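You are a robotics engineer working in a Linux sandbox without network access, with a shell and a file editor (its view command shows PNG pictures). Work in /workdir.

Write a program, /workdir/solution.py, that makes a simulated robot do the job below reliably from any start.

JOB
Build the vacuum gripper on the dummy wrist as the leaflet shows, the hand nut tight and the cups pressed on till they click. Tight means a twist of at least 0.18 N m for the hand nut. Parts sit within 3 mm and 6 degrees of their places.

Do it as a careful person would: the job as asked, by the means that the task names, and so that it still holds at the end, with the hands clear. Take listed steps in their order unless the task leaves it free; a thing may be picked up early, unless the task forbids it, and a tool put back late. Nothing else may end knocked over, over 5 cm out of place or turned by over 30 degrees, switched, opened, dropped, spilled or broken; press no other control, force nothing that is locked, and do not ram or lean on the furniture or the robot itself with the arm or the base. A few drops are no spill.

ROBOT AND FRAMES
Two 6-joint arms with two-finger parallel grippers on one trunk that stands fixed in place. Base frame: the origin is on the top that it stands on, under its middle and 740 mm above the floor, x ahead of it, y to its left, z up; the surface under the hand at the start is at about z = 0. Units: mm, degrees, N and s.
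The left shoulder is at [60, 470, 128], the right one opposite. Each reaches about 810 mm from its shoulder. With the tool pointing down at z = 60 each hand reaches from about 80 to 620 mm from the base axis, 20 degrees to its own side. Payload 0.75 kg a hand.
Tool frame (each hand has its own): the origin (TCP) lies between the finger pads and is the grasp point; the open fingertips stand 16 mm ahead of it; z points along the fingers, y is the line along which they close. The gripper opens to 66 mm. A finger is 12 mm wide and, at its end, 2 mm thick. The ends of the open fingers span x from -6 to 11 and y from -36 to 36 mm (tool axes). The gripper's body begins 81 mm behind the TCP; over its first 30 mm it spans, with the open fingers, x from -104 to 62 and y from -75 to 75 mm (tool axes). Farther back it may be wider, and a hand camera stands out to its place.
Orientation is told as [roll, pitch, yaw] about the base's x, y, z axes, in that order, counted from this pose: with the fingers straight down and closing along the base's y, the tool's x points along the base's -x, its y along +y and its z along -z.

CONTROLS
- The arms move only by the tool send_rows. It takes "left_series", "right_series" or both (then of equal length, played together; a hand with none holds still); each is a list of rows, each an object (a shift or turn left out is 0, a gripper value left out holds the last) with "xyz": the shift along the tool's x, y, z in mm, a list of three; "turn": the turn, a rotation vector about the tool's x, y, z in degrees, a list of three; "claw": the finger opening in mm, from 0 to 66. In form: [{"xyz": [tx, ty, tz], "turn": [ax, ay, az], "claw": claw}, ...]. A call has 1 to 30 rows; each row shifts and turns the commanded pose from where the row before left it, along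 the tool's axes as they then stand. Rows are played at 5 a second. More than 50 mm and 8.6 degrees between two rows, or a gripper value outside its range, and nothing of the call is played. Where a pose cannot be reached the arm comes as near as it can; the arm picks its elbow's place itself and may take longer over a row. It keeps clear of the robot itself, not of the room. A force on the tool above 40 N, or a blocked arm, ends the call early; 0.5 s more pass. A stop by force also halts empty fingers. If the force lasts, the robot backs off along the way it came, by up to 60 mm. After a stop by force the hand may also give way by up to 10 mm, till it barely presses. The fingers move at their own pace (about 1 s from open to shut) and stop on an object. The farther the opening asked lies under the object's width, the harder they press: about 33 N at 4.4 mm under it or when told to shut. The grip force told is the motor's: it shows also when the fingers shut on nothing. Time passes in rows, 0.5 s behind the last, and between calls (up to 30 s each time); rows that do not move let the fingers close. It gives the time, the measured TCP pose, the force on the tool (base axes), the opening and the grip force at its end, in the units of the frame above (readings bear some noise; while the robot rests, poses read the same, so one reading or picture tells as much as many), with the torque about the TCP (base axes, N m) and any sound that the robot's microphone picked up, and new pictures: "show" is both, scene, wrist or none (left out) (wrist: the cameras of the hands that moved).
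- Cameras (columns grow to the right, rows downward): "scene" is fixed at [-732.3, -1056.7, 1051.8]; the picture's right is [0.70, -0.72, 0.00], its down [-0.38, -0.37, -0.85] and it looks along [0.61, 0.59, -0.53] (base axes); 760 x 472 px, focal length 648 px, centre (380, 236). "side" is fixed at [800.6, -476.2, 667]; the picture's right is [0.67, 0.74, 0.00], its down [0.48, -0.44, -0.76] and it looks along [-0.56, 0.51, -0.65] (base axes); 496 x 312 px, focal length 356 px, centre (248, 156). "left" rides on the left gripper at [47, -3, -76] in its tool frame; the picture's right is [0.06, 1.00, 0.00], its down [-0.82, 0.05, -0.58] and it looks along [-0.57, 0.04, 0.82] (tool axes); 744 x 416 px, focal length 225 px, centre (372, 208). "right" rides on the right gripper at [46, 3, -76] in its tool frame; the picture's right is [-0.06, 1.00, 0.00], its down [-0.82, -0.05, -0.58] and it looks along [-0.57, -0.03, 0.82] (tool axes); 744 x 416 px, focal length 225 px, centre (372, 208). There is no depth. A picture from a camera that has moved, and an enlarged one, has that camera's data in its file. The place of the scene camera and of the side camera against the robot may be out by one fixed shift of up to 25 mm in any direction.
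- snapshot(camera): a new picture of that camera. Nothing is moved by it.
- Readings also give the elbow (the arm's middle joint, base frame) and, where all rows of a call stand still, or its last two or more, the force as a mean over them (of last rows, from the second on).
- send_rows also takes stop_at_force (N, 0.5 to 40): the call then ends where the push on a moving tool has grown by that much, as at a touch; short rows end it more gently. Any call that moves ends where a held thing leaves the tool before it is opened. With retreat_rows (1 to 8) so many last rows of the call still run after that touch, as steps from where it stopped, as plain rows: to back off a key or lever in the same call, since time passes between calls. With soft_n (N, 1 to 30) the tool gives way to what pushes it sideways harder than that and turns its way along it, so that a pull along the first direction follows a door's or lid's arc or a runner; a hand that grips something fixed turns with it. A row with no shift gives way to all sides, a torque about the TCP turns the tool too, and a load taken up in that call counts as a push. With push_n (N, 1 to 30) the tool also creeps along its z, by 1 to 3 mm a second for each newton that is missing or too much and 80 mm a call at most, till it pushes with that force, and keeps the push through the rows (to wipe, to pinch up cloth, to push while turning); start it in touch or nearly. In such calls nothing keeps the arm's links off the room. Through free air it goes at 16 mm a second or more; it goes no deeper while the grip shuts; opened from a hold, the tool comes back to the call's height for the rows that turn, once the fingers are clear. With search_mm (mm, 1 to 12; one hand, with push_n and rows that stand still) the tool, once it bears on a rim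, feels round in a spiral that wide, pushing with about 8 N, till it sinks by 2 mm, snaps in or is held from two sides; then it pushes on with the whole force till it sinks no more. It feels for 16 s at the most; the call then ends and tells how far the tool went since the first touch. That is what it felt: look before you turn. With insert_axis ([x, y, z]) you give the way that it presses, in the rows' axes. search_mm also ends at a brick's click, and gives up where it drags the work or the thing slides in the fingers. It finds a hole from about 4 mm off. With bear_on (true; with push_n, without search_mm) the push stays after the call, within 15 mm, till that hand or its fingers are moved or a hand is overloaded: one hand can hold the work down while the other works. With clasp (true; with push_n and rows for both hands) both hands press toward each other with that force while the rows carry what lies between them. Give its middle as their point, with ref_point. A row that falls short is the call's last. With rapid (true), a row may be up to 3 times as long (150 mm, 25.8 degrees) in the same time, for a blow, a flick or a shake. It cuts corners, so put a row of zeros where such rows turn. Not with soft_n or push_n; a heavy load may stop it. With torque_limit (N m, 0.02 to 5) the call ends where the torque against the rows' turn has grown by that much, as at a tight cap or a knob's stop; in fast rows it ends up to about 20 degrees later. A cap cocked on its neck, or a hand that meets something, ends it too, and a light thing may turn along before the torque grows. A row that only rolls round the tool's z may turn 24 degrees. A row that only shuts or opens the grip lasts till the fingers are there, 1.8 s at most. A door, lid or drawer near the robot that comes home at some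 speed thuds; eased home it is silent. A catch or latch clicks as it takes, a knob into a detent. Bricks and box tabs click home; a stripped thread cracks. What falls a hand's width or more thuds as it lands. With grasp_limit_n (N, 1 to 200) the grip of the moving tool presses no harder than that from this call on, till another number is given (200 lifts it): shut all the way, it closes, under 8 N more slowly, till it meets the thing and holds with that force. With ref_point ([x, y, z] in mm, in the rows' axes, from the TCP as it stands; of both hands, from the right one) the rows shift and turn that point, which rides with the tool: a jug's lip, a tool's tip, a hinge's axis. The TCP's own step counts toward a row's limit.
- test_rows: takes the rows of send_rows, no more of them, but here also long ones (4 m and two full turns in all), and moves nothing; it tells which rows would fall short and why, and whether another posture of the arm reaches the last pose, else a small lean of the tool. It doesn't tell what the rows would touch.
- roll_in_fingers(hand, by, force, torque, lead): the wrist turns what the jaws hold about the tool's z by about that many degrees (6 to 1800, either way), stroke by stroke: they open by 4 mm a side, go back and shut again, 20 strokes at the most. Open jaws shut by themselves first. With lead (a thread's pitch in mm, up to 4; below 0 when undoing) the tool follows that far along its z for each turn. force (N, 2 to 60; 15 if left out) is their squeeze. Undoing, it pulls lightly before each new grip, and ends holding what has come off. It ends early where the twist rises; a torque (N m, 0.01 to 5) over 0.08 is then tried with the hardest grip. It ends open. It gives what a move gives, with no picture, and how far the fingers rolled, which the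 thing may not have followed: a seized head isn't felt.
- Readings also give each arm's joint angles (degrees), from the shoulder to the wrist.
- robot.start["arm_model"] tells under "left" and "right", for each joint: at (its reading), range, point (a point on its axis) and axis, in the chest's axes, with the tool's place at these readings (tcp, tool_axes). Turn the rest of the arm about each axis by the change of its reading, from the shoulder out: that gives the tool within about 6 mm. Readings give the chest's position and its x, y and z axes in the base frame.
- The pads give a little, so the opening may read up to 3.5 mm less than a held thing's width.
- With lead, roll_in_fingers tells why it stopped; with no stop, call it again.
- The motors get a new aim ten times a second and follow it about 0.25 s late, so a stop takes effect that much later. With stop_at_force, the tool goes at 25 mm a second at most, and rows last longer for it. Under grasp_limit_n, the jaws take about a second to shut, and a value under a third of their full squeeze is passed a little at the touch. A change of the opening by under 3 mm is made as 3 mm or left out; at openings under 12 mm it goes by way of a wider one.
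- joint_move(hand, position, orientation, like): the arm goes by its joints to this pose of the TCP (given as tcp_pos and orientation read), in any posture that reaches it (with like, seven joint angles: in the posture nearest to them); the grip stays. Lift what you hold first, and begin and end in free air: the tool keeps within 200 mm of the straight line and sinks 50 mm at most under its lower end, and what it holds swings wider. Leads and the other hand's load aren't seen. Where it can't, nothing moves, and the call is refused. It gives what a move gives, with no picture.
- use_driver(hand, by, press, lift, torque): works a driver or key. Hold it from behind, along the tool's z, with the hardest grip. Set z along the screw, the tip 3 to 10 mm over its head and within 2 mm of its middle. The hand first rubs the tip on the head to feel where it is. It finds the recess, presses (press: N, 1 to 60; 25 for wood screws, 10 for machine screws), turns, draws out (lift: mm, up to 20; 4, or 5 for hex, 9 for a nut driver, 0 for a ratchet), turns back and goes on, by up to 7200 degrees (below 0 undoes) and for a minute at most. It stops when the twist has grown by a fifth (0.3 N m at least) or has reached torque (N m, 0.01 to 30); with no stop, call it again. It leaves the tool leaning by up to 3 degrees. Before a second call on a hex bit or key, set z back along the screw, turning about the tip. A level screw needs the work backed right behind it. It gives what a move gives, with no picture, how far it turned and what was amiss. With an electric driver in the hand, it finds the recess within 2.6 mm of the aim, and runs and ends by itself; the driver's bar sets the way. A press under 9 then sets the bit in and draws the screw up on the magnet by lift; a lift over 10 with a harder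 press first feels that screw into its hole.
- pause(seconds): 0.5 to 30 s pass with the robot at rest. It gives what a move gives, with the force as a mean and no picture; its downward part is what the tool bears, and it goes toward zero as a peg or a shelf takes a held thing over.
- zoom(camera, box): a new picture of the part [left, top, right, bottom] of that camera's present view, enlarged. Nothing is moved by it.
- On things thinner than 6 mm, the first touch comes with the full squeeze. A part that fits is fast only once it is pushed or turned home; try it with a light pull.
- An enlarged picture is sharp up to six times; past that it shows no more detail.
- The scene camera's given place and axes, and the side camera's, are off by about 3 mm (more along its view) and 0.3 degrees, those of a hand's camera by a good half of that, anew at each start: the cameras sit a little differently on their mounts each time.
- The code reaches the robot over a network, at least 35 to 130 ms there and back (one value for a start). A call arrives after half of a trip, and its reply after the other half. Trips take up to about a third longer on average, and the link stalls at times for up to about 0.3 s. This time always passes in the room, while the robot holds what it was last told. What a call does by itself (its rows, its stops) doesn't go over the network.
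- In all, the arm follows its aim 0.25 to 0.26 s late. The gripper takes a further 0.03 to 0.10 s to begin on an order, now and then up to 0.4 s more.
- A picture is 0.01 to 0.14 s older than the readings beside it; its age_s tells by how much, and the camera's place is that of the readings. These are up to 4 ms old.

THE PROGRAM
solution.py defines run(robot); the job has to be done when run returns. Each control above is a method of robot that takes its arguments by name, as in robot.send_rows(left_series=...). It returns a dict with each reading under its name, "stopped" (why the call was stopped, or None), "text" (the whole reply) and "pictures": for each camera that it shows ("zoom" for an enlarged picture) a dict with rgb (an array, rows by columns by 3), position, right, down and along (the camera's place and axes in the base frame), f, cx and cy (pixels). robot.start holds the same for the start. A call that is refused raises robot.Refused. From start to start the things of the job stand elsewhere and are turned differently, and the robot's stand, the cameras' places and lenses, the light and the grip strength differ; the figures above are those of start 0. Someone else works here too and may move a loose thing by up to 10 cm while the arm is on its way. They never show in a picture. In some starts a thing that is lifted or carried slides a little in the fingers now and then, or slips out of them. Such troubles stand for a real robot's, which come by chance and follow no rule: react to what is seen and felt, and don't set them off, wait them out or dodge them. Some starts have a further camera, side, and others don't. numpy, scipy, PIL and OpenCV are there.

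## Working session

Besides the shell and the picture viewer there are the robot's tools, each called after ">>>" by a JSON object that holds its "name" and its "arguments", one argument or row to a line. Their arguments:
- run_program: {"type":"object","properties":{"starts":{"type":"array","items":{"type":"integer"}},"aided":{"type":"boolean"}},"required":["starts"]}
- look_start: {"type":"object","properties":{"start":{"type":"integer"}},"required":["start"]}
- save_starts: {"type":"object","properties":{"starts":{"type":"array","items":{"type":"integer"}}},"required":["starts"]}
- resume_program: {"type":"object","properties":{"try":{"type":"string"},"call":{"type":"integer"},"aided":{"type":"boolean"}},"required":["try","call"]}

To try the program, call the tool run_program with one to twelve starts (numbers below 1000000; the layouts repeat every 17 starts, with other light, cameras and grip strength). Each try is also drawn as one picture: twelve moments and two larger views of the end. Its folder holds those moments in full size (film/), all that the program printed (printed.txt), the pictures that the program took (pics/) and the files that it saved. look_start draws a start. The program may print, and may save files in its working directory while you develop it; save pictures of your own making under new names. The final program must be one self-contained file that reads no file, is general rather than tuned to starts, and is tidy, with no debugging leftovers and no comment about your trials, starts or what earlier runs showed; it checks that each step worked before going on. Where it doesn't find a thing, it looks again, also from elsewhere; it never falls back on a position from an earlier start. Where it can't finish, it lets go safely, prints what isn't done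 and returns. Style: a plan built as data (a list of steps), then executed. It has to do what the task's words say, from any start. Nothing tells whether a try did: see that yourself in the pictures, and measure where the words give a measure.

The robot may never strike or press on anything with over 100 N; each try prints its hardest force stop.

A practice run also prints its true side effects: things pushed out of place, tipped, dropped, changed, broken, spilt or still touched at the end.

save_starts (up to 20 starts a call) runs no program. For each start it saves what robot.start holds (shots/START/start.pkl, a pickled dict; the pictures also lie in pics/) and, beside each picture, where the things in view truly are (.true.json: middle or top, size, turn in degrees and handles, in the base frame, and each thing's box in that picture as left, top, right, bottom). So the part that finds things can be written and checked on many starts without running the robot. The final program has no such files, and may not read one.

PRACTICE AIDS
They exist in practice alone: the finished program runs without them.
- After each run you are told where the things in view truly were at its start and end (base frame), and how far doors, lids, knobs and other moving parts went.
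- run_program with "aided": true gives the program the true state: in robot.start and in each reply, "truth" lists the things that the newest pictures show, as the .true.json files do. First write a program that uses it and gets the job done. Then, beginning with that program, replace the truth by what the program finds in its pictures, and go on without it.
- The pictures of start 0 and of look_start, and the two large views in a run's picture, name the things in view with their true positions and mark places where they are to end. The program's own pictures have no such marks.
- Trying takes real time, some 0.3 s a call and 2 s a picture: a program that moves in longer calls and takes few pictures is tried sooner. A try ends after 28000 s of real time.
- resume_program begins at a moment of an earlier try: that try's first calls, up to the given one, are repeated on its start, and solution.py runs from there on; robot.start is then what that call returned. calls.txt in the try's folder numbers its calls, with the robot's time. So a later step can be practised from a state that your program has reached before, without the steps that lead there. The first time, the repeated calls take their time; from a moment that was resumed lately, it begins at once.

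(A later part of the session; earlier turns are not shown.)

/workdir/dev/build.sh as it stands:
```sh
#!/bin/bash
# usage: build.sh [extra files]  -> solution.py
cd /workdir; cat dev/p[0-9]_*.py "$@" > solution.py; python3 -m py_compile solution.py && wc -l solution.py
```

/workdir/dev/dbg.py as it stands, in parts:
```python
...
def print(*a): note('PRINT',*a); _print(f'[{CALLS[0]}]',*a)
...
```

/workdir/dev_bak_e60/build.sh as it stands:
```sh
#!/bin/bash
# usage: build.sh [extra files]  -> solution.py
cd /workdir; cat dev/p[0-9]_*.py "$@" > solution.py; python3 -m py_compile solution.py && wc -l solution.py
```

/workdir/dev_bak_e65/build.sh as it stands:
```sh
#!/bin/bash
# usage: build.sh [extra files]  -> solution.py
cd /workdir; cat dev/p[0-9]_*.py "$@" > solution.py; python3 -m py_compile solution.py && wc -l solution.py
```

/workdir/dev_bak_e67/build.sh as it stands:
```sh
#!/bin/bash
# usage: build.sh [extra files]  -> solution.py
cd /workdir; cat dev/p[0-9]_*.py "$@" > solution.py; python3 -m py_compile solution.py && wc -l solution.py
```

>>> {"name": "resume_program", "arguments": {
  "try": "078_start356",
  "call": 82
}}

```text
start 356: the program ran to its end; ended at 410 s after 159 calls; force stops 0; side effects: none; picture: runs/082_start356/film.png
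truly, at the start (base frame, mm): wrist adapter middle [37.0, 228.0, 8.0], turned 142.0 degrees; vacuum manifold middle [296.0, 213.0, 11.0], turned -175.0 degrees; cup stem middle [370.0, -247.0, 26.0], turned -175.0 degrees; cup stem middle [109.0, -210.0, 26.0], turned 32.0 degrees; cup stem middle [410.0, 113.0, 26.0], turned -102.0 degrees; cup stem middle [205.0, -133.0, 26.0], turned -133.0 degrees; clamp strip middle [259.0, 402.0, 18.0], turned -87.0 degrees; hand nut middle [80.0, 60.0, 9.0], turned 46.0 degrees; suction cup middle [338.0, 69.0, 12.0], turned -171.0 degrees; suction cup middle [157.0, 122.0, 12.0], turned 150.0 degrees; suction cup middle [208.0, -226.0, 12.0], turned 175.0 degrees; suction cup middle [58.0, -257.0, 12.0], turned -50.0 degrees; strip rest middle [259.0, 402.0, 7.0], turned -87.0 degrees; stem holder middle [305.0, -205.0, 9.0], turned -90.0 degrees
truly, at the end (base frame, mm): wrist adapter middle [170.0, 22.0, 25.0], turned 98.0 degrees; vacuum manifold middle [296.0, 213.0, 11.0], turned -175.0 degrees; cup stem middle [370.0, -247.0, 26.0], turned -175.0 degrees; cup stem middle [109.0, -210.0, 26.0], turned 32.0 degrees; cup stem middle [410.0, 113.0, 26.0], turned -102.0 degrees; cup stem middle [205.0, -133.0, 26.0], turned -133.0 degrees; clamp strip middle [259.0, 402.0, 18.0], turned -87.0 degrees; hand nut middle [80.0, 60.0, 9.0], turned 46.0 degrees; suction cup middle [338.0, 69.0, 12.0], turned -171.0 degrees; suction cup middle [157.0, 122.0, 12.0], turned 150.0 degrees; suction cup middle [419.0, 39.0, 12.0], turned 47.0 degrees; suction cup middle [58.0, -257.0, 12.0], turned -50.0 degrees; leaflet middle [565.0, -42.0, 133.0], turned -97.0 degrees; stem holder middle [305.0, -205.0, 9.0], turned -90.0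 degrees; strip rest middle [259.0, 402.0, 7.0], turned -87.0 degrees
cup (210.3 -229.6 -2.5 | 0.0 tilt 0.2)
cup (199.5 -238.2 5.7 | 89.9 tilt 67.6)
cup (197.6 -213.8 23.9 | -180.0 tilt 178.9)
back: cup (197.6 -213.8 23.9 | -180.0 tilt 178.9)
back: cup (104.8 -144.0 8.0 | 1.6 tilt 67.6)
back: cup (59.9 -262.2 -2.5 | -0.0 tilt 0.6)
[72] TAKE cup right slant 50 40 cost 9.0 room 13.2 (210.3 -229.6 -2.5 | 0.0 tilt 0.2) q [  24.   10.  142.   64.   58. -147.] [ 70.  27. 104. -13.  87. -15.]
[95] TAKE cup right slant 45 35 cost 7.7 room 10.9 (199.5 -238.2 5.7 | 89.9 tilt 67.6) q [  36.   -3.  158.   98.   35. -143.] [ 69.  23. 108. -12.  82. -15.]
[118] TAKE cup right slant 35 54 cost 7.2 room 12.0 (197.6 -213.8 23.9 | -180.0 tilt 178.9) q [ 48.  22. 112.  19.  77.  23.] [108.  22. 121. -55.  71. 144.]
[140] TAKE cup right slant 29 39 cost 3.4 room 13.7 (104.8 -144.0 8.0 | 1.6 tilt 67.6) q [ 64.  18. 115.  27.  66.  46.] [ 53.  39.  80.  15.  24. -21.]
```

```bash
cd /workdir; grep "fit cup" runs/082_start356/log.txt | tail -2 | cut -c1-150; dev/build.sh; awk 'length>120' solution.py; cp solution.py final_e71.py; mkdir -p dev_bak_e71; cp dev/p[0-9]_*.py dev_bak_e71/; md5sum solution.py; diff final_e68.py solution.py
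```

```text
[151]    fit cup score 0.54 n 147 (419.3 37.2 29.7 | 60.8 tilt 1.1) moved [-1.9 -0.5  0.9 -0.2 -1.5 -1.4] sd [0.3  0.09 0.13 0.36 0.17 0.8 ]
[159]    fit cup score 0.88 n 141 (420.3 40.2 2.9 | 1.2 tilt 0.2) moved [-0.7 -1.3  2.9 -0.  -0.2 -1. ] sd [0.08 0.39 0.1  0.13 0.14 6.  ]
1983 solution.py
09efd8e006e00d5552acc36290b2dda1  solution.py
1414a1415,1419
> def stood_up(X, spot):
>     """The pose of a part that is tipped upright from X and stood on that spot of the table."""
>     return pose(swing(X[:3, 2], UP) @ X[:3, :3], (*spot, 0))
> 
> 
1577,1580c1582,1587
<         goals = [standing(*spot, yaw_of(thing.X)) for spot in spots[:120:3] if tilt_of(thing.X) < 150]
<         if kind.round and not thing.upright:
<             goals = goals[::3] + [standing(*spot, yaw) @ kind.rests[1]
<                                   for spot in spots[:90:9] for yaw in range(0, 360, 45)]
---
>         goals = [stood_up(thing.X, spot) for spot in spots[:120:3]]
>         if not (thing.upright or kind.long):
>             goals, rest = goals[::3], kind.rests[1] if kind.round else kind.nearest_rest(thing.X)
>             if not lies(thing.X):
>                 goals, rest = [], kind.resting(turn(y=90))
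>             goals += [standing(*spot, yaw) @ rest for spot in spots[:90:9] for yaw in range(0, 360, 45)]
1583c1590,1591
<             if best and best[0] < 0.15 * number + 1:
---
>             detour = 0.15 * number + 10 * lies(X)
>             if best and best[0] < detour + 1:
1592c1600
<                 onward = self.plan_move(thing, standing(*thing.middle[:2]))
---
>                 onward = self.plan_move(thing, stood_up(X, thing.middle[:2]))
1595c1603
<                 cost = move.cost + onward.cost + 0.15 * number
---
>                 cost = move.cost + onward.cost + detour
```

>>> {"name": "run_program", "arguments": {
  "starts": [357,358,359,360,361,362,363,364,365,366,367,373]
}}

```text
start 357: the program ran to its end; ended at 880 s after 582 calls; force stops 0; side effects: none; picture: runs/083_start357/film.png
truly, at the start (base frame, mm): wrist adapter middle [412.0, 288.0, 8.0], turned 140.0 degrees; vacuum manifold middle [181.0, 36.0, 11.0], turned -58.0 degrees; cup stem middle [300.0, 116.0, 26.0], turned 91.0 degrees; cup stem middle [419.0, -260.0, 26.0], turned 11.0 degrees; cup stem middle [460.0, 18.0, 26.0], turned 150.0 degrees; cup stem middle [419.0, -360.0, 26.0], turned 84.0 degrees; clamp strip middle [328.0, 343.0, 18.0], turned -94.0 degrees; hand nut middle [201.0, 388.0, 9.0], turned -151.0 degrees; suction cup middle [430.0, 71.0, 12.0], turned 102.0 degrees; suction cup middle [140.0, -189.0, 12.0], turned -1.0 degrees; suction cup middle [362.0, -39.0, 12.0], turned -64.0 degrees; suction cup middle [433.0, -138.0, 12.0], turned -120.0 degrees; stem holder middle [355.0, -205.0, 9.0], turned -90.0 degrees; strip rest middle [328.0, 343.0, 7.0], turned -94.0 degrees; leaflet middle [600.0, 106.0, 133.0], turned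 -92.0 degrees
truly, at the end (base frame, mm): wrist adapter middle [305.0, 30.0, 50.0], turned 90.0 degrees; vacuum manifold middle [305.0, 30.0, 69.0], turned -90.0 degrees; cup stem middle [305.0, 118.0, 93.0], turned 89.0 degrees; cup stem middle [305.0, 77.0, 93.0], turned 75.0 degrees; cup stem middle [305.0, -57.0, 93.0], turned 105.0 degrees; cup stem middle [305.0, -17.0, 93.0], turned 135.0 degrees; clamp strip middle [305.0, 31.0, 88.0], turned -90.0 degrees; hand nut middle [305.0, 30.0, 101.0], turned -56.0 degrees; suction cup middle [305.0, 118.0, 122.0], turned 86.0 degrees; suction cup middle [305.0, 77.0, 122.0], turned -17.0 degrees; suction cup middle [305.0, -57.0, 122.0], turned -154.0 degrees; suction cup middle [305.0, -17.0, 122.0], turned -106.0 degrees; strip rest middle [328.0, 343.0, 7.0], turned -94.0 degrees; stem holder middle [355.0, -205.0, 9.0], turned -90.0 degrees
The vacuum gripper is built.

start 358: the program ran to its end; ended at 700 s after 477 calls; force stops 0; side effects: none; picture: runs/083_start358/film.png
truly, at the start (base frame, mm): wrist adapter middle [164.0, 85.0, 8.0], turned 65.0 degrees; vacuum manifold middle [430.0, 340.0, 11.0], turned -25.0 degrees; cup stem middle [159.0, -8.0, 26.0], turned 66.0 degrees; cup stem middle [219.0, -317.0, 26.0], turned -50.0 degrees; cup stem middle [416.0, -287.0, 26.0], turned 116.0 degrees; cup stem middle [260.0, -348.0, 26.0], turned -58.0 degrees; clamp strip middle [260.0, 257.0, 18.0], turned -93.0 degrees; hand nut middle [319.0, -119.0, 9.0], turned 153.0 degrees; suction cup middle [253.0, -172.0, 12.0], turned 145.0 degrees; suction cup middle [446.0, 59.0, 12.0], turned 28.0 degrees; suction cup middle [395.0, -60.0, 12.0], turned 108.0 degrees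; suction cup middle [414.0, -116.0, 12.0], turned 171.0 degrees; strip rest middle [260.0, 257.0, 7.0], turned -93.0 degrees; stem holder middle [355.0, -255.0, 9.0], turned -90.0 degrees; leaflet middle [619.0, -11.0, 133.0], turned -86.0 degrees
truly, at the end (base frame, mm): wrist adapter middle [305.0, -20.0, 50.0], turned 90.0 degrees; vacuum manifold middle [305.0, -20.0, 69.0], turned -90.0 degrees; cup stem middle [306.0, -66.0, 93.0], turned 141.0 degrees; clamp strip middle [305.0, -20.0, 88.0], turned -90.0 degrees; hand nut middle [305.0, -20.0, 101.0], turned -101.0 degrees; suction cup middle [306.0, -66.0, 122.0], turned -170.0 degrees; suction cup middle [305.0, 67.0, 122.0], turned 17.0 degrees; suction cup middle [306.0, -106.0, 122.0], turned 168.0 degrees; suction cup middle [305.0, 28.0, 122.0], turned 53.0 degrees; strip rest middle [260.0, 257.0, 7.0], turned -93.0 degrees; stem holder middle [355.0, -255.0, 9.0], turned -90.0 degrees
The vacuum gripper is built.

start 359: the program ran to its end; ended at 738 s after 502 calls; force stops 0; side effects: none; picture: runs/083_start359/film.png
truly, at the start (base frame, mm): wrist adapter middle [121.0, 72.0, 8.0], turned -54.0 degrees; vacuum manifold middle [356.0, 200.0, 11.0], turned 94.0 degrees; cup stem middle [351.0, -247.0, 26.0], turned -167.0 degrees; cup stem middle [341.0, -153.0, 26.0], turned 10.0 degrees; cup stem middle [237.0, -284.0, 26.0], turned 100.0 degrees; cup stem middle [293.0, -218.0, 26.0], turned -45.0 degrees; clamp strip middle [235.0, 229.0, 18.0], turned -122.0 degrees; hand nut middle [135.0, -89.0, 9.0], turned 50.0 degrees; suction cup middle [190.0, -353.0, 12.0], turned -88.0 degrees; suction cup middle [115.0, -299.0, 12.0], turned -136.0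 degrees; suction cup middle [436.0, -238.0, 12.0], turned 32.0 degrees; suction cup middle [210.0, -224.0, 12.0], turned -55.0 degrees; stem holder middle [305.0, -355.0, 9.0], turned -90.0 degrees; strip rest middle [235.0, 229.0, 7.0], turned -122.0 degrees; leaflet middle [575.0, -163.0, 133.0], turned -90.0 degrees
truly, at the end (base frame, mm): wrist adapter middle [255.0, -120.0, 50.0], turned -90.0 degrees; vacuum manifold middle [255.0, -120.0, 69.0], turned -90.0 degrees; cup stem middle [255.0, -73.0, 93.0], turned -133.0 degrees; cup stem middle [256.0, -207.0, 93.0], turned 47.0 degrees; cup stem middle [255.0, -167.0, 93.0], turned 110.0 degrees; cup stem middle [254.0, -33.0, 93.0], turned -43.0 degrees; clamp strip middle [256.0, -121.0, 88.0], turned 90.0 degrees; hand nut middle [255.0, -120.0, 101.0], turned 164.0 degrees; suction cup middle [256.0, -207.0, 122.0], turned -75.0 degrees; suction cup middle [254.0, -33.0, 122.0], turned -180.0 degrees; suction cup middle [255.0, -167.0, 122.0], turned -59.0 degrees; suction cup middle [255.0, -73.0, 122.0], turned -70.0 degrees; stem holder middle [305.0, -355.0, 9.0], turned -90.0 degrees; strip rest middle [236.0, 229.0, 7.0], turned -122.0 degrees; leaflet middle [575.0, -163.0, 133.0], turned -90.0 degrees
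The vacuum gripper is built.

start 360: the program ran to its end; ended at 792 s after 506 calls; force stops 0; side effects: none; picture: runs/083_start360/film.png
truly, at the start (base frame, mm): wrist adapter middle [387.0, 24.0, 8.0], turned 160.0 degrees; vacuum manifold middle [141.0, 168.0, 11.0], turned 80.0 degrees; cup stem middle [297.0, -461.0, 26.0], turned -101.0 degrees; cup stem middle [191.0, -202.0, 26.0], turned 11.0 degrees; cup stem middle [420.0, -171.0, 26.0], turned 93.0 degrees; cup stem middle [349.0, -169.0, 26.0], turned -92.0 degrees; clamp strip middle [302.0, 194.0, 18.0], turned -88.0 degrees; hand nut middle [251.0, 36.0, 9.0], turned 105.0 degrees; suction cup middle [229.0, -123.0, 12.0], turned -41.0 degrees; suction cup middle [218.0, -365.0, 12.0], turned 155.0 degrees; suction cup middle [456.0, -321.0, 12.0], turned -141.0 degrees; suction cup middle [332.0, -538.0, 12.0], turned -116.0 degrees; stem holder middle [355.0, -305.0, 9.0], turned -90.0 degrees; strip rest middle [302.0, 194.0, 7.0], turned -88.0 degrees; leaflet middle [597.0, 15.0, 133.0], turned -95.0 degrees
truly, at the end (base frame, mm): wrist adapter middle [305.0, -70.0, 50.0], turned 90.0 degrees; vacuum manifold middle [305.0, -70.0, 69.0], turned 90.0 degrees; cup stem middle [305.0, -117.0, 93.0], turned 103.0 degrees; cup stem middle [304.0, -157.0, 93.0], turned -30.0 degrees; clamp strip middle [305.0, -71.0, 88.0], turned -91.0 degrees; hand nut middle [305.0, -70.0, 101.0], turned 168.0 degrees; suction cup middle [304.0, -157.0, 122.0], turned -122.0 degrees; suction cup middle [304.0, -117.0, 122.0], turned -177.0 degrees; suction cup middle [305.0, -23.0, 122.0], turned -66.0 degrees; suction cup middle [306.0, 17.0, 122.0], turned -42.0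 degrees; stem holder middle [355.0, -305.0, 9.0], turned -90.0 degrees; strip rest middle [302.0, 194.0, 7.0], turned -88.0 degrees
The vacuum gripper is built.

start 361: the program ran to its end; ended at 837 s after 556 calls; force stops 0; side effects: none; picture: runs/083_start361/film.png
truly, at the start (base frame, mm): wrist adapter middle [109.0, 48.0, 8.0], turned 179.0 degrees; vacuum manifold middle [383.0, 265.0, 11.0], turned 95.0 degrees; cup stem middle [224.0, -199.0, 26.0], turned 7.0 degrees; cup stem middle [459.0, -268.0, 26.0], turned 17.0 degrees; cup stem middle [439.0, -318.0, 26.0], turned 139.0 degrees; cup stem middle [411.0, -101.0, 26.0], turned -28.0 degrees; clamp strip middle [271.0, 303.0, 18.0], turned -85.0 degrees; hand nut middle [414.0, 36.0, 9.0], turned -141.0 degrees; suction cup middle [104.0, -305.0, 12.0], turned -174.0 degrees; suction cup middle [103.0, -236.0, 12.0], turned -108.0 degrees; suction cup middle [286.0, -431.0, 12.0], turned 2.0 degrees; suction cup middle [228.0, -430.0, 12.0], turned 158.0 degrees; stem holder middle [355.0, -305.0, 9.0], turned -90.0 degrees; leaflet middle [605.0, -41.0, 133.0], turned -88.0 degrees; strip rest middle [271.0, 303.0, 7.0], turned -85.0 degrees
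truly, at the end (base frame, mm): wrist adapter middle [305.0, -70.0, 50.0], turned -90.0 degrees; vacuum manifold middle [305.0, -70.0, 69.0], turned 90.0 degrees; cup stem middle [305.0, -117.0, 93.0], turned 13.0 degrees; cup stem middle [305.0, -157.0, 93.0], turned -46.0 degrees; cup stem middle [305.0, -23.0, 93.0], turned -167.0 degrees; cup stem middle [304.0, 17.0, 93.0], turned -15.0 degrees; clamp strip middle [305.0, -71.0, 88.0], turned 90.0 degrees; hand nut middle [305.0, -70.0, 101.0], turned -102.0 degrees; suction cup middle [305.0, -157.0, 122.0], turned 172.0 degrees; suction cup middle [305.0, -23.0, 122.0], turned -90.0 degrees; suction cup middle [304.0, 17.0, 122.0], turned 50.0 degrees; suction cup middle [305.0, -117.0, 122.0], turned 174.0 degrees; strip rest middle [271.0, 303.0, 7.0], turned -86.0 degrees; stem holder middle [355.0, -305.0, 9.0], turned -90.0 degrees
fit the adapter: the adapter is no longer where it was
fit the stem at -87 mm: the move was stopped: stopped in row 7 (right hand): the held thing left the tool; the commanded pose is now the measured one
The vacuum gripper is built.

start 362: the program ran to its end; ended at 864 s after 589 calls; force stops 1, the hardest at 40 N; side effects: none; picture: runs/083_start362/film.png
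truly, at the start (base frame, mm): wrist adapter middle [281.0, 91.0, 8.0], turned -130.0 degrees; vacuum manifold middle [415.0, 215.0, 11.0], turned -173.0 degrees; cup stem middle [364.0, -239.0, 26.0], turned 131.0 degrees; cup stem middle [373.0, -173.0, 26.0], turned -24.0 degrees; cup stem middle [217.0, -397.0, 26.0], turned -146.0 degrees; cup stem middle [242.0, -236.0, 26.0], turned -59.0 degrees; clamp strip middle [215.0, 268.0, 18.0], turned -78.0 degrees; hand nut middle [278.0, -177.0, 9.0], turned 131.0 degrees; suction cup middle [378.0, 1.0, 12.0], turned -52.0 degrees; suction cup middle [396.0, -374.0, 12.0], turned -140.0 degrees; suction cup middle [85.0, -214.0, 12.0], turned 32.0 degrees; suction cup middle [384.0, -113.0, 12.0], turned 74.0 degrees; stem holder middle [305.0, -305.0, 9.0], turned -90.0 degrees; leaflet middle [564.0, -157.0, 133.0], turned -86.0 degrees; strip rest middle [215.0, 268.0, 7.0], turned -78.0 degrees
truly, at the end (base frame, mm): wrist adapter middle [255.0, -70.0, 50.0], turned -90.0 degrees; vacuum manifold middle [255.0, -70.0, 69.0], turned -90.0 degrees; cup stem middle [255.0, -22.0, 93.0], turned 165.0 degrees; cup stem middle [254.0, 18.0, 93.0], turned -14.0 degrees; cup stem middle [256.0, -156.0, 93.0], turned -135.0 degrees; cup stem middle [255.0, -116.0, 93.0], turned -44.0 degrees; clamp strip middle [254.0, -69.0, 88.0], turned -90.0 degrees; hand nut middle [255.0, -70.0, 101.0], turned -95.0 degrees; suction cup middle [256.0, -156.0, 122.0], turned -21.0 degrees; suction cup middle [256.0, -116.0, 122.0], turned -95.0 degrees; suction cup middle [255.0, -22.0, 122.0], turned 63.0 degrees; suction cup middle [254.0, 18.0, 122.0], turned 89.0 degrees; stem holder middle [305.0, -305.0, 9.0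], turned -90.0 degrees; strip rest middle [215.0, 268.0, 7.0], turned -78.0 degrees; leaflet middle [564.0, -157.0, 133.0], turned -86.0 degrees
fit the clamp strip: the arm fell short of a pose
fit the hand nut: the move was stopped: stopped in row 1 (right hand): the force on the tool passed its limit at 40 N (the readings are from after the stop); the commanded pose is now the measured one
fit the cup at +47 mm: the cup was not gripped
The vacuum gripper is built.

start 363: the program ran to its end; ended at 813 s after 567 calls; force stops 0; side effects: none; picture: runs/083_start363/film.png
truly, at the start (base frame, mm): wrist adapter middle [393.0, -172.0, 8.0], turned -69.0 degrees; vacuum manifold middle [322.0, 44.0, 11.0], turned -74.0 degrees; cup stem middle [95.0, -230.0, 26.0], turned 163.0 degrees; cup stem middle [155.0, -176.0, 26.0], turned -22.0 degrees; cup stem middle [228.0, -483.0, 26.0], turned 57.0 degrees; cup stem middle [225.0, -411.0, 26.0], turned 157.0 degrees; clamp strip middle [203.0, 238.0, 18.0], turned -80.0 degrees; hand nut middle [94.0, 210.0, 9.0], turned 48.0 degrees; suction cup middle [390.0, -292.0, 12.0], turned 90.0 degrees; suction cup middle [228.0, -363.0, 12.0], turned -5.0 degrees; suction cup middle [113.0, -107.0, 12.0], turned -12.0 degrees; suction cup middle [221.0, -226.0, 12.0], turned 144.0 degrees; stem holder middle [305.0, -355.0, 9.0], turned -90.0 degrees; strip rest middle [203.0, 238.0, 7.0], turned -80.0 degrees
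truly, at the end (base frame, mm): wrist adapter middle [255.0, -120.0, 50.0], turned -90.0 degrees; vacuum manifold middle [255.0, -120.0, 69.0], turned -90.0 degrees; cup stem middle [254.0, -73.0, 93.0], turned 135.0 degrees; cup stem middle [254.0, -33.0, 93.0], turned -45.0 degrees; cup stem middle [255.0, -207.0, 93.0], turned 87.0 degrees; cup stem middle [255.0, -167.0, 93.0], turned -135.0 degrees; clamp strip middle [255.0, -121.0, 88.0], turned 90.0 degrees; hand nut middle [255.0, -120.0, 101.0], turned 160.0 degrees; suction cup middle [255.0, -167.0, 122.0], turned 105.0 degrees; suction cup middle [255.0, -207.0, 122.0], turned -82.0 degrees; suction cup middle [254.0, -33.0, 122.0], turned -26.0 degrees; suction cup middle [254.0, -73.0, 122.0], turned 175.0 degrees; stem holder middle [305.0, -355.0, 9.0], turned -90.0 degrees; strip rest middle [203.0, 238.0, 7.0], turned -80.0 degrees; leaflet middle [572.0, -163.0, 133.0], turned -96.0 degrees
fit the cup at +87 mm: the cup is no longer where it was
The vacuum gripper is built.

start 364: the program ran to its end; ended at 751 s after 527 calls; force stops 0; side effects: none; picture: runs/083_start364/film.png
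truly, at the start (base frame, mm): wrist adapter middle [145.0, 56.0, 8.0], turned -27.0 degrees; vacuum manifold middle [434.0, 298.0, 11.0], turned -44.0 degrees; cup stem middle [342.0, -5.0, 26.0], turned 90.0 degrees; cup stem middle [147.0, -58.0, 26.0], turned -47.0 degrees; cup stem middle [113.0, -340.0, 26.0], turned -161.0 degrees; cup stem middle [85.0, -91.0, 26.0], turned 75.0 degrees; clamp strip middle [208.0, 279.0, 18.0], turned -79.0 degrees; hand nut middle [235.0, 137.0, 9.0], turned -102.0 degrees; suction cup middle [399.0, -20.0, 12.0], turned -152.0 degrees; suction cup middle [382.0, -226.0, 12.0], turned -109.0 degrees; suction cup middle [399.0, -398.0, 12.0], turned -22.0 degrees; suction cup middle [219.0, -287.0, 12.0], turned 117.0 degrees; stem holder middle [305.0, -305.0, 9.0], turned -90.0 degrees; leaflet middle [561.0, -50.0, 133.0], turned -97.0 degrees; strip rest middle [208.0, 279.0, 7.0], turned -79.0 degrees
truly, at the end (base frame, mm): wrist adapter middle [255.0, -70.0, 50.0], turned -90.0 degrees; vacuum manifold middle [255.0, -70.0, 69.0], turned -90.0 degrees; cup stem middle [256.0, 17.0, 93.0], turned 98.0 degrees; cup stem middle [256.0, -23.0, 93.0], turned -62.0 degrees; cup stem middle [255.0, -157.0, 93.0], turned -136.0 degrees; cup stem middle [255.0, -117.0, 93.0], turned 45.0 degrees; clamp strip middle [255.0, -70.0, 88.0], turned 90.0 degrees; hand nut middle [255.0, -70.0, 101.0], turned -27.0 degrees; suction cup middle [255.0, -157.0, 122.0], turned -107.0 degrees; suction cup middle [255.0, -117.0, 122.0], turned -109.0 degrees; suction cup middle [256.0, -23.0, 122.0], turned 54.0 degrees; suction cup middle [256.0, 17.0, 122.0], turned 133.0 degrees; stem holder middle [305.0, -305.0, 9.0], turned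 -90.0 degrees; strip rest middle [208.0, 279.0, 7.0], turned -79.0 degrees
The vacuum gripper is built.

start 365: the program ran to its end; ended at 910 s after 574 calls; force stops 0; side effects: none; picture: runs/083_start365/film.png
truly, at the start (base frame, mm): wrist adapter middle [393.0, 96.0, 8.0], turned 96.0 degrees; vacuum manifold middle [442.0, 294.0, 11.0], turned -97.0 degrees; cup stem middle [318.0, 137.0, 26.0], turned 136.0 degrees; cup stem middle [294.0, -259.0, 26.0], turned -90.0 degrees; cup stem middle [469.0, 24.0, 26.0], turned -24.0 degrees; cup stem middle [199.0, -106.0, 26.0], turned 62.0 degrees; clamp strip middle [139.0, 239.0, 18.0], turned -65.0 degrees; hand nut middle [356.0, -96.0, 9.0], turned -99.0 degrees; suction cup middle [202.0, -319.0, 12.0], turned -87.0 degrees; suction cup middle [331.0, -425.0, 12.0], turned -117.0 degrees; suction cup middle [198.0, -448.0, 12.0], turned -34.0 degrees; suction cup middle [286.0, -123.0, 12.0], turned -103.0 degrees; stem holder middle [355.0, -255.0, 9.0], turned -90.0 degrees; strip rest middle [139.0, 239.0, 7.0], turned -65.0 degrees; leaflet middle [622.0, -37.0, 133.0], turned -82.0 degrees
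truly, at the end (base frame, mm): wrist adapter middle [305.0, -20.0, 50.0], turned 91.0 degrees; vacuum manifold middle [305.0, -20.0, 69.0], turned -90.0 degrees; cup stem middle [305.0, 67.0, 93.0], turned 105.0 degrees; cup stem middle [305.0, 27.0, 93.0], turned -73.0 degrees; cup stem middle [306.0, -107.0, 93.0], turned -27.0 degrees; cup stem middle [305.0, -66.0, 93.0], turned 45.0 degrees; clamp strip middle [305.0, -20.0, 88.0], turned -90.0 degrees; hand nut middle [305.0, -20.0, 101.0], turned 79.0 degrees; suction cup middle [305.0, 67.0, 122.0], turned -41.0 degrees; suction cup middle [305.0, 27.0, 122.0], turned 140.0 degrees; suction cup middle [306.0, -107.0, 122.0], turned 40.0 degrees; suction cup middle [305.0, -66.0, 122.0], turned -116.0 degrees; stem holder middle [355.0, -255.0, 9.0], turned -90.0 degrees; strip rest middle [139.0, 240.0, 7.0], turned -65.0 degrees
fit the hand nut: the hand nut is no longer where it was
fit the hand nut: the hand nut is no longer where it was
The vacuum gripper is built.

start 366: the program ran to its end; ended at 729 s after 479 calls; force stops 0; side effects: none; picture: runs/083_start366/film.png
truly, at the start (base frame, mm): wrist adapter middle [102.0, 24.0, 8.0], turned -162.0 degrees; vacuum manifold middle [323.0, 257.0, 11.0], turned -100.0 degrees; cup stem middle [283.0, -78.0, 26.0], turned -34.0 degrees; cup stem middle [368.0, -298.0, 26.0], turned -45.0 degrees; cup stem middle [166.0, 124.0, 26.0], turned 25.0 degrees; cup stem middle [125.0, -265.0, 26.0], turned -23.0 degrees; clamp strip middle [164.0, 263.0, 18.0], turned -56.0 degrees; hand nut middle [369.0, 95.0, 9.0], turned 14.0 degrees; suction cup middle [220.0, -208.0, 12.0], turned -27.0 degrees; suction cup middle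 [361.0, 27.0, 12.0], turned -103.0 degrees; suction cup middle [391.0, -37.0, 12.0], turned -145.0 degrees; suction cup middle [386.0, -386.0, 12.0], turned -65.0 degrees; stem holder middle [305.0, -205.0, 9.0], turned -90.0 degrees; strip rest middle [164.0, 263.0, 7.0], turned -56.0 degrees; leaflet middle [580.0, 29.0, 133.0], turned -103.0 degrees
truly, at the end (base frame, mm): wrist adapter middle [255.0, 30.0, 50.0], turned 90.0 degrees; vacuum manifold middle [255.0, 30.0, 69.0], turned -90.0 degrees; cup stem middle [255.0, 77.0, 93.0], turned -10.0 degrees; cup stem middle [255.0, -17.0, 93.0], turned -15.0 degrees; cup stem middle [255.0, 117.0, 93.0], turned 42.0 degrees; cup stem middle [255.0, -57.0, 93.0], turned -42.0 degrees; clamp strip middle [255.0, 29.0, 88.0], turned -90.0 degrees; hand nut middle [255.0, 30.0, 101.0], turned 116.0 degrees; suction cup middle [255.0, 77.0, 122.0], turned 17.0 degrees; suction cup middle [255.0, 117.0, 122.0], turned -116.0 degrees; suction cup middle [255.0, -57.0, 122.0], turned -114.0 degrees; suction cup middle [255.0, -17.0, 122.0], turned -19.0 degrees; strip rest middle [164.0, 263.0, 7.0], turned -56.0 degrees; stem holder middle [305.0, -205.0, 9.0], turned -90.0 degrees
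The vacuum gripper is built.

start 367: the program ran to its end; ended at 796 s after 547 calls; force stops 0; side effects: none; picture: runs/083_start367/film.png
truly, at the start (base frame, mm): wrist adapter middle [72.0, 321.0, 8.0], turned -12.0 degrees; vacuum manifold middle [361.0, 285.0, 11.0], turned -91.0 degrees; cup stem middle [224.0, 123.0, 26.0], turned -7.0 degrees; cup stem middle [254.0, -124.0, 26.0], turned 72.0 degrees; cup stem middle [389.0, -336.0, 26.0], turned -28.0 degrees; cup stem middle [62.0, -315.0, 26.0], turned -175.0 degrees; clamp strip middle [258.0, 307.0, 18.0], turned -89.0 degrees; hand nut middle [186.0, -40.0, 9.0], turned -109.0 degrees; suction cup middle [275.0, 104.0, 12.0], turned 10.0 degrees; suction cup middle [389.0, -224.0, 12.0], turned -56.0 degrees; suction cup middle [185.0, -215.0, 12.0], turned -130.0 degrees; suction cup middle [179.0, -441.0, 12.0], turned -36.0 degrees; leaflet middle [554.0, 17.0, 133.0], turned -85.0 degrees; strip rest middle [258.0, 307.0, 7.0], turned -89.0 degrees; stem holder middle [305.0, -255.0, 9.0], turned -90.0 degrees
truly, at the end (base frame, mm): wrist adapter middle [255.0, -20.0, 50.0], turned -90.0 degrees; vacuum manifold middle [255.0, -20.0, 69.0], turned -90.0 degrees; cup stem middle [254.0, 67.0, 93.0], turned -14.0 degrees; cup stem middle [254.0, 27.0, 93.0], turned 87.0 degrees; cup stem middle [255.0, -67.0, 93.0], turned 15.0 degrees; cup stem middle [256.0, -107.0, 93.0], turned 165.0 degrees; clamp strip middle [255.0, -20.0, 88.0], turned -89.0 degrees; hand nut middle [255.0, -20.0, 101.0], turned 63.0 degrees; suction cup middle [254.0, 67.0, 122.0], turned -5.0 degrees; suction cup middle [254.0, 27.0, 122.0], turned 5.0 degrees; suction cup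 middle [255.0, -67.0, 122.0], turned -159.0 degrees; suction cup middle [256.0, -107.0, 122.0], turned -6.0 degrees; strip rest middle [258.0, 307.0, 7.0], turned -89.0 degrees; stem holder middle [305.0, -255.0, 9.0], turned -90.0 degrees
The vacuum gripper is built.

start 373: the program ran to its end; ended at 745 s after 491 calls; force stops 0; side effects: none; picture: runs/083_start373/film.png
truly, at the start (base frame, mm): wrist adapter middle [37.0, 228.0, 8.0], turned 142.0 degrees; vacuum manifold middle [296.0, 213.0, 11.0], turned -175.0 degrees; cup stem middle [370.0, -247.0, 26.0], turned -175.0 degrees; cup stem middle [109.0, -210.0, 26.0], turned 32.0 degrees; cup stem middle [410.0, 113.0, 26.0], turned -102.0 degrees; cup stem middle [205.0, -133.0, 26.0], turned -133.0 degrees; clamp strip middle [259.0, 402.0, 18.0], turned -87.0 degrees; hand nut middle [80.0, 60.0, 9.0], turned 46.0 degrees; suction cup middle [338.0, 69.0, 12.0], turned -171.0 degrees; suction cup middle [157.0, 122.0, 12.0], turned 150.0 degrees; suction cup middle [208.0, -226.0, 12.0], turned 175.0 degrees; suction cup middle [58.0, -257.0, 12.0], turned -50.0 degrees; strip rest middle [259.0, 402.0, 7.0], turned -87.0 degrees; stem holder middle [305.0, -205.0, 9.0], turned -90.0 degrees
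truly, at the end (base frame, mm): wrist adapter middle [255.0, 30.0, 50.0], turned 90.0 degrees; vacuum manifold middle [255.0, 30.0, 69.0], turned 90.0 degrees; cup stem middle [255.0, -16.0, 93.0], turned -165.0 degrees; cup stem middle [255.0, 77.0, 93.0], turned 44.0 degrees; cup stem middle [255.0, 117.0, 93.0], turned -105.0 degrees; cup stem middle [255.0, -57.0, 93.0], turned -114.0 degrees; clamp strip middle [254.0, 30.0, 88.0], turned -90.0 degrees; hand nut middle [255.0, 30.0, 101.0], turned 131.0 degrees; suction cup middle [255.0, 77.0, 122.0], turned 129.0 degrees; suction cup middle [255.0, 117.0, 122.0], turned -118.0 degrees; suction cup middle [254.0, -57.0, 122.0], turned -153.0 degrees; suction cup middle [255.0, -16.0, 122.0], turned -79.0 degrees; strip rest middle [259.0, 402.0, 7.0], turned -87.0 degrees; stem holder middle [305.0, -205.0, 9.0], turned -90.0 degrees
The vacuum gripper is built.
```

```bash
cd /workdir; grep -l "passed its limit" runs/0[5-8]*/log.txt; for f in $(grep -l "passed its limit" runs/0[6-8]*/log.txt); do echo == $f; grep -B7 -A3 -m1 "passed its limit" $f | cut -c1-330; done; python3 - <<'EOF'
L=[l.split() for l in open('runs/083_start362/calls.txt')]
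prev=0
s=''
for l in L:
    t=float(l[1]); 
    if 330<int(l[0])<440: s+='%s:%s%.1f '%(l[0],l[3][0] if l[3]!='snapshot' else 'P',t-prev)
    prev=t
print(s)
EOF
```

```text
runs/061_start307/log.txt
== runs/061_start307/log.txt
[305]    obs right ok tool moved [-0.4 -1.  -1.1] dq [ 1.   0.3  0.5 -1.3 -2.7  1.4] cam [-1.3 -0.4  0.7] wrist [308.8 -19.1  90.5]
[308]    settled in 0 off [ 0.63 -0.18 -0.67  0.06 -0.09 -0.15] F [0.5 0.6 1.5] lag [-0.12  0.42 -0.04 -0.15  0.08  0.36] gap 41.6
[310]    gap 26.2
[313]    fit hand nut score 0.87 n 100 (307.5 -20.7 118.0 | -143.7 tilt 1.1) moved [ 2.4 -0.1  1.7  0.  -0.9 -0. ] sd [0.06 0.04 0.11 0.28 0.2  1.5 ]
[314]    fit build score 0.86 n 409 (308.0 -19.9 -1.3 | 90.6 tilt 0.4) moved [-0.8  0.7 -1.3  0.1  0.4  0.1] sd [0.13 0.19 0.35 0.16 0.11 0.14]
[314]    obs right ok tool moved [0.8 0.3 1.3] dq [ 0.9  0.2  0.4 -1.3 -2.9  1.3] cam [-1.5 -0.3  0.8] wrist [309.  -18.9  90.6]
[321]    settled in 3 off [-0.23 -0.85  8.4  -0.5   0.6  -0.22] F [-0.8  0.7  0.3] lag [ 0.03  0.83  0.25 -0.16 -0.27  0.29] gap 26.2
[322]    send_rows {} t 475.8 stopped in row 2 (right hand): the force on the tool passed its limit at 40 N (the readings are from after the stop) [cmd=meas]
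[323] PRINT fit the hand nut: the move was stopped: stopped in row 2 (right hand): the force on the tool passed its limit at 40 N (the readings are from after the stop); the commanded pose is now the measured one
[326]    fit hand nut score 0.87 n 100 (309.1 -19.8 140.1 | -143.5 tilt 0.7) moved [-0.3  1.4 -0.1 -0.3 -0.4  0.5] sd [0.06 0.04 0.11 0.28 0.19 1.5 ]
[329]    fit hand nut score 0.84 n 99 (177.4 -81.5 30.8 | 74.8 tilt 0.2) moved [-0.6  0.7 -0.4 -0.  -0.   0.2] sd [0.06 0.04 0.11 0.28 0.19 1.5 ]
331:s0.8 332:s1.3 333:s2.6 334:s1.3 335:s1.2 336:s2.9 337:s3.2 338:s3.2 339:s0.7 340:s1.4 341:s3.5 342:s1.2 343:s1.1 344:s3.4 345:s4.0 346:s4.1 347:s1.2 348:s0.9 349:s1.0 350:s0.9 351:s1.0 352:s0.9 353:s2.0 354:z0.0 355:s5.5 356:s0.9 357:s4.0 358:z0.0 359:s1.5 360:s1.0 361:s0.8 362:s1.0 363:s1.5 364:s6.6 365:s2.4 366:z0.0 367:z0.2 368:s1.4 369:s0.9 370:s0.8 371:s0.7 372:s1.1 373:j0.7 374:j0.8 375:s2.1 376:z0.1 377:s6.7 378:s5.1 379:z0.1 380:s1.6 381:s1.0 382:s0.8 383:s1.0 384:s0.8 385:s1.0 386:s1.9 387:z0.1 388:s1.1 389:s0.9 390:z0.1 391:s1.4 392:s1.0 393:s0.7 394:s1.0 395:s1.5 396:s6.6 397:s4.9 398:z0.1 399:z0.1 400:s1.5 401:s0.9 402:s0.8 403:s0.7 404:s0.9 405:s1.0 406:s0.9 407:s1.2 408:s3.4 409:s2.1 410:s1.0 411:s0.7 412:s1.4 413:s2.1 414:z0.1 415:s1.0 416:s6.5 417:s6.0 418:z0.0 419:s0.9 420:s1.2 421:s0.9 422:s0.8 423:s0.7 424:s1.0 425:s1.4 426:s5.0 427:s0.9 428:s3.2 429:s1.0 430:s0.9 431:s4.6 432:s1.3 433:s3.2 434:s1.1 435:s4.7 436:s0.9 437:s3.3 438:s1.0 439:s1.1 
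```

View /workdir/runs/083_start362/film.png

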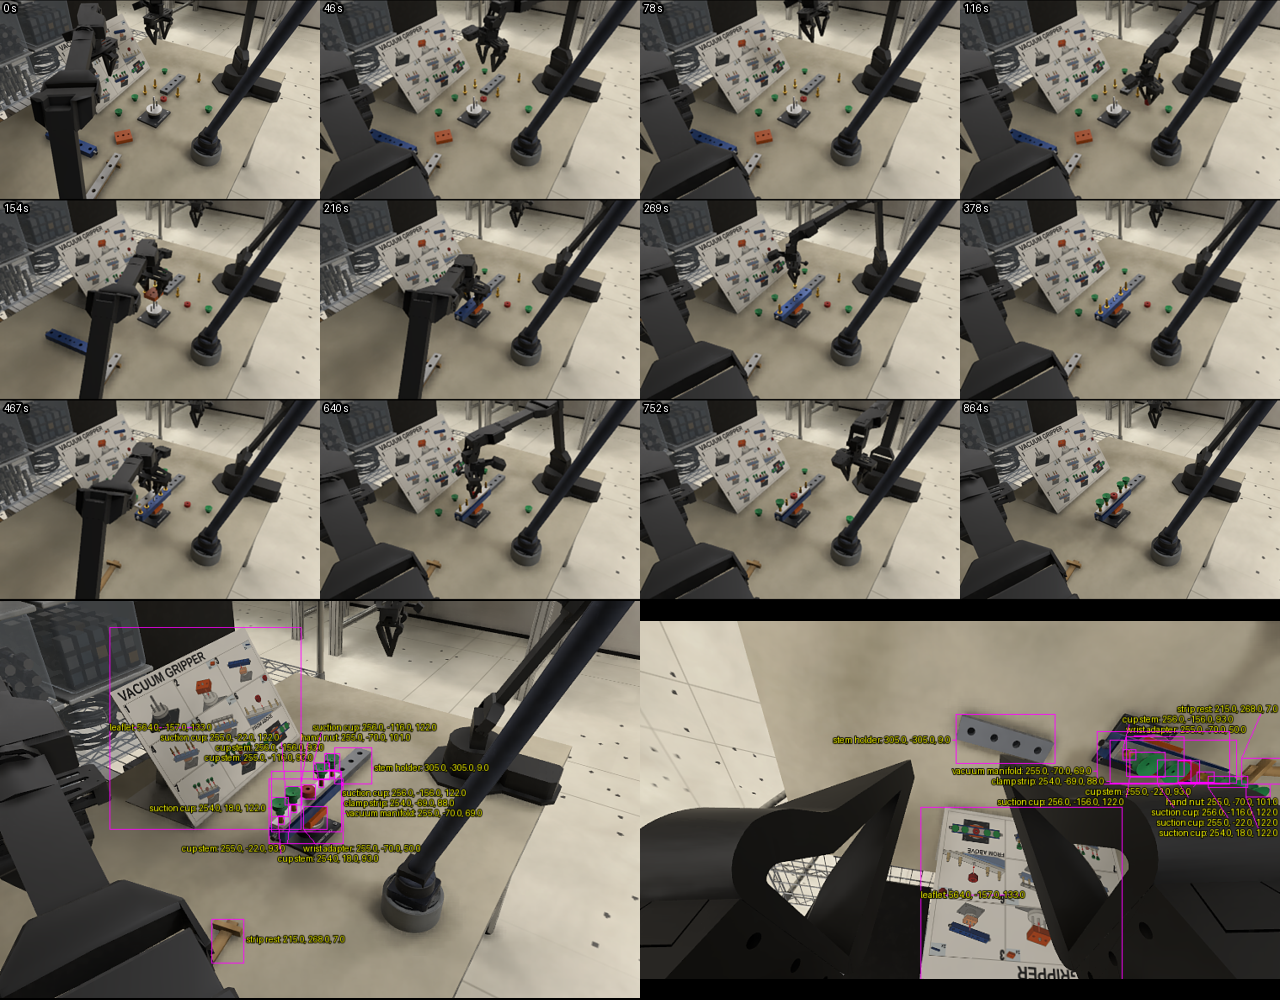

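```bash
cd /workdir; cat > solution.py <<'EOF'
N=1
def run(robot):
    r=robot.start; print(r['right_tcp_pos'],r['right_contact_force'])
    for k in range(4):
        r=robot.send_rows(right_series=[{'xyz':[0,0,(4.0 if k<2 else 1.0)/N]}]*N)
        print(k,r['stopped'],r['right_tcp_pos'],r['right_contact_force'],r['right_finger_gap'])
        if r['stopped']: break
EOF
```

```text
(no output)
```

>>> {"name": "resume_program", "arguments": {
  "try": "083_start362",
  "call": 371
}}

```text
start 362: the program ran to its end; ended at 551 s after 4 calls; force stops 0; side effects: vac nut is still touched; picture: runs/084_start362/film.png
truly, at the start (base frame, mm): wrist adapter middle [281.0, 91.0, 8.0], turned -130.0 degrees; vacuum manifold middle [415.0, 215.0, 11.0], turned -173.0 degrees; cup stem middle [364.0, -239.0, 26.0], turned 131.0 degrees; cup stem middle [373.0, -173.0, 26.0], turned -24.0 degrees; cup stem middle [217.0, -397.0, 26.0], turned -146.0 degrees; cup stem middle [242.0, -236.0, 26.0], turned -59.0 degrees; clamp strip middle [215.0, 268.0, 18.0], turned -78.0 degrees; hand nut middle [278.0, -177.0, 9.0], turned 131.0 degrees; suction cup middle [378.0, 1.0, 12.0], turned -52.0 degrees; suction cup middle [396.0, -374.0, 12.0], turned -140.0 degrees; suction cup middle [85.0, -214.0, 12.0], turned 32.0 degrees; suction cup middle [384.0, -113.0, 12.0], turned 74.0 degrees; stem holder middle [305.0, -305.0, 9.0], turned -90.0 degrees; leaflet middle [564.0, -157.0, 133.0], turned -86.0 degrees; strip rest middle [215.0, 268.0, 7.0], turned -78.0 degrees
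truly, at the end (base frame, mm): wrist adapter middle [255.0, -70.0, 50.0], turned -90.0 degrees; vacuum manifold middle [255.0, -70.0, 69.0], turned -90.0 degrees; cup stem middle [255.0, -22.0, 94.0], turned 165.0 degrees; cup stem middle [254.0, 18.0, 94.0], turned -14.0 degrees; cup stem middle [256.0, -156.0, 94.0], turned -135.0 degrees; cup stem middle [255.0, -116.0, 94.0], turned -44.0 degrees; clamp strip middle [254.0, -69.0, 88.0], turned -90.0 degrees; hand nut middle [255.0, -70.0, 107.0], turned -67.0 degrees; suction cup middle [378.0, 1.0, 12.0], turned -52.0 degrees; suction cup middle [396.0, -374.0, 12.0], turned -140.0 degrees; suction cup middle [85.0, -214.0, 12.0], turned 32.0 degrees; suction cup middle [384.0, -113.0, 12.0], turned 74.0 degrees; stem holder middle [305.0, -305.0, 9.0], turned -90.0 degrees; strip rest middle [215.0, 268.0, 7.0], turned -78.0 degrees; leaflet middle [564.0, -157.0, 133.0], turned -86.0 degrees
[258.8, -71.1, 126.5] [0.5, 1.3, 1.3]
0 None [259.3, -72.6, 122.7] [1.5, 0.1, 2.2] 25.9
1 None [259.6, -72.9, 122.0] [-1.6, -2.9, 11.5] 25.9
2 None [259.6, -72.9, 122.0] [-1.0, -4.3, 13.7] 25.9
3 None [259.6, -72.9, 122.0] [-1.4, -5.3, 15.0] 25.9
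```

```bash
cd /workdir; cp solution.py dev/t_touch.py; cp final_e71.py solution.py
```

```text
(no output)
```

```bash
cd /workdir; cat > solution.py <<'EOF'
N=1
def run(robot):
    r=robot.start; print(r['right_tcp_pos'],r['right_contact_force'])
    for k in range(2):
        r=robot.send_rows(right_series=[{'xyz':[0,0,(6.0 if k<1 else 2.0)/N]}]*N)
        print(k,r['stopped'],r['right_tcp_pos'],r['right_contact_force'],r['right_finger_gap'])
        if r['stopped']: break
EOF
```

```text
(no output)
```

>>> {"name": "resume_program", "arguments": {
  "try": "083_start362",
  "call": 371
}}

```text
start 362: the program ran to its end; ended at 550 s after 2 calls; force stops 0; side effects: vac nut is still touched; picture: runs/085_start362/film.png
truly, at the start (base frame, mm): wrist adapter middle [281.0, 91.0, 8.0], turned -130.0 degrees; vacuum manifold middle [415.0, 215.0, 11.0], turned -173.0 degrees; cup stem middle [364.0, -239.0, 26.0], turned 131.0 degrees; cup stem middle [373.0, -173.0, 26.0], turned -24.0 degrees; cup stem middle [217.0, -397.0, 26.0], turned -146.0 degrees; cup stem middle [242.0, -236.0, 26.0], turned -59.0 degrees; clamp strip middle [215.0, 268.0, 18.0], turned -78.0 degrees; hand nut middle [278.0, -177.0, 9.0], turned 131.0 degrees; suction cup middle [378.0, 1.0, 12.0], turned -52.0 degrees; suction cup middle [396.0, -374.0, 12.0], turned -140.0 degrees; suction cup middle [85.0, -214.0, 12.0], turned 32.0 degrees; suction cup middle [384.0, -113.0, 12.0], turned 74.0 degrees; stem holder middle [305.0, -305.0, 9.0], turned -90.0 degrees; leaflet middle [564.0, -157.0, 133.0], turned -86.0 degrees; strip rest middle [215.0, 268.0, 7.0], turned -78.0 degrees
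truly, at the end (base frame, mm): wrist adapter middle [255.0, -70.0, 50.0], turned -90.0 degrees; vacuum manifold middle [255.0, -70.0, 69.0], turned -90.0 degrees; cup stem middle [255.0, -22.0, 94.0], turned 165.0 degrees; cup stem middle [254.0, 18.0, 94.0], turned -14.0 degrees; cup stem middle [256.0, -156.0, 94.0], turned -135.0 degrees; cup stem middle [255.0, -116.0, 94.0], turned -44.0 degrees; clamp strip middle [254.0, -69.0, 88.0], turned -90.0 degrees; hand nut middle [255.0, -70.0, 107.0], turned -67.0 degrees; suction cup middle [378.0, 1.0, 12.0], turned -52.0 degrees; suction cup middle [396.0, -374.0, 12.0], turned -140.0 degrees; suction cup middle [85.0, -214.0, 12.0], turned 32.0 degrees; suction cup middle [384.0, -113.0, 12.0], turned 74.0 degrees; stem holder middle [305.0, -305.0, 9.0], turned -90.0 degrees; strip rest middle [215.0, 268.0, 7.0], turned -78.0 degrees; leaflet middle [564.0, -157.0, 133.0], turned -86.0 degrees
[258.8, -71.1, 126.5] [0.5, 1.3, 1.3]
0 None [259.4, -73.1, 121.9] [0.8, -1.6, 9.7] 25.9
1 None [259.4, -73.1, 121.9] [-1.8, -3.4, 12.8] 25.9
```

```bash
cd /workdir; cp solution.py dev/t_touch.py; cp final_e71.py solution.py
```

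```text
(no output)
```

```bash
cd /workdir && md5sum solution.py final_e71.py && wc -l solution.py && python3 -c "import ast;ast.parse(open('solution.py').read());print('parses')" && grep -nE "open\(|pickle|truth|\.save\(|imwrite|np\.load" solution.py | head -20; ls -d tries/* 2>/dev/null | tail -20; ls
```

```text
09efd8e006e00d5552acc36290b2dda1  solution.py
09efd8e006e00d5552acc36290b2dda1  final_e71.py
1983 solution.py
parses
__pycache__
dev
dev_bak_e53
dev_bak_e57
dev_bak_e60
dev_bak_e65
dev_bak_e67
dev_bak_e68
dev_bak_e71
final_e65.py
final_e67.py
final_e68.py
final_e71.py
pics
runs
shots
solution.py
start0
```

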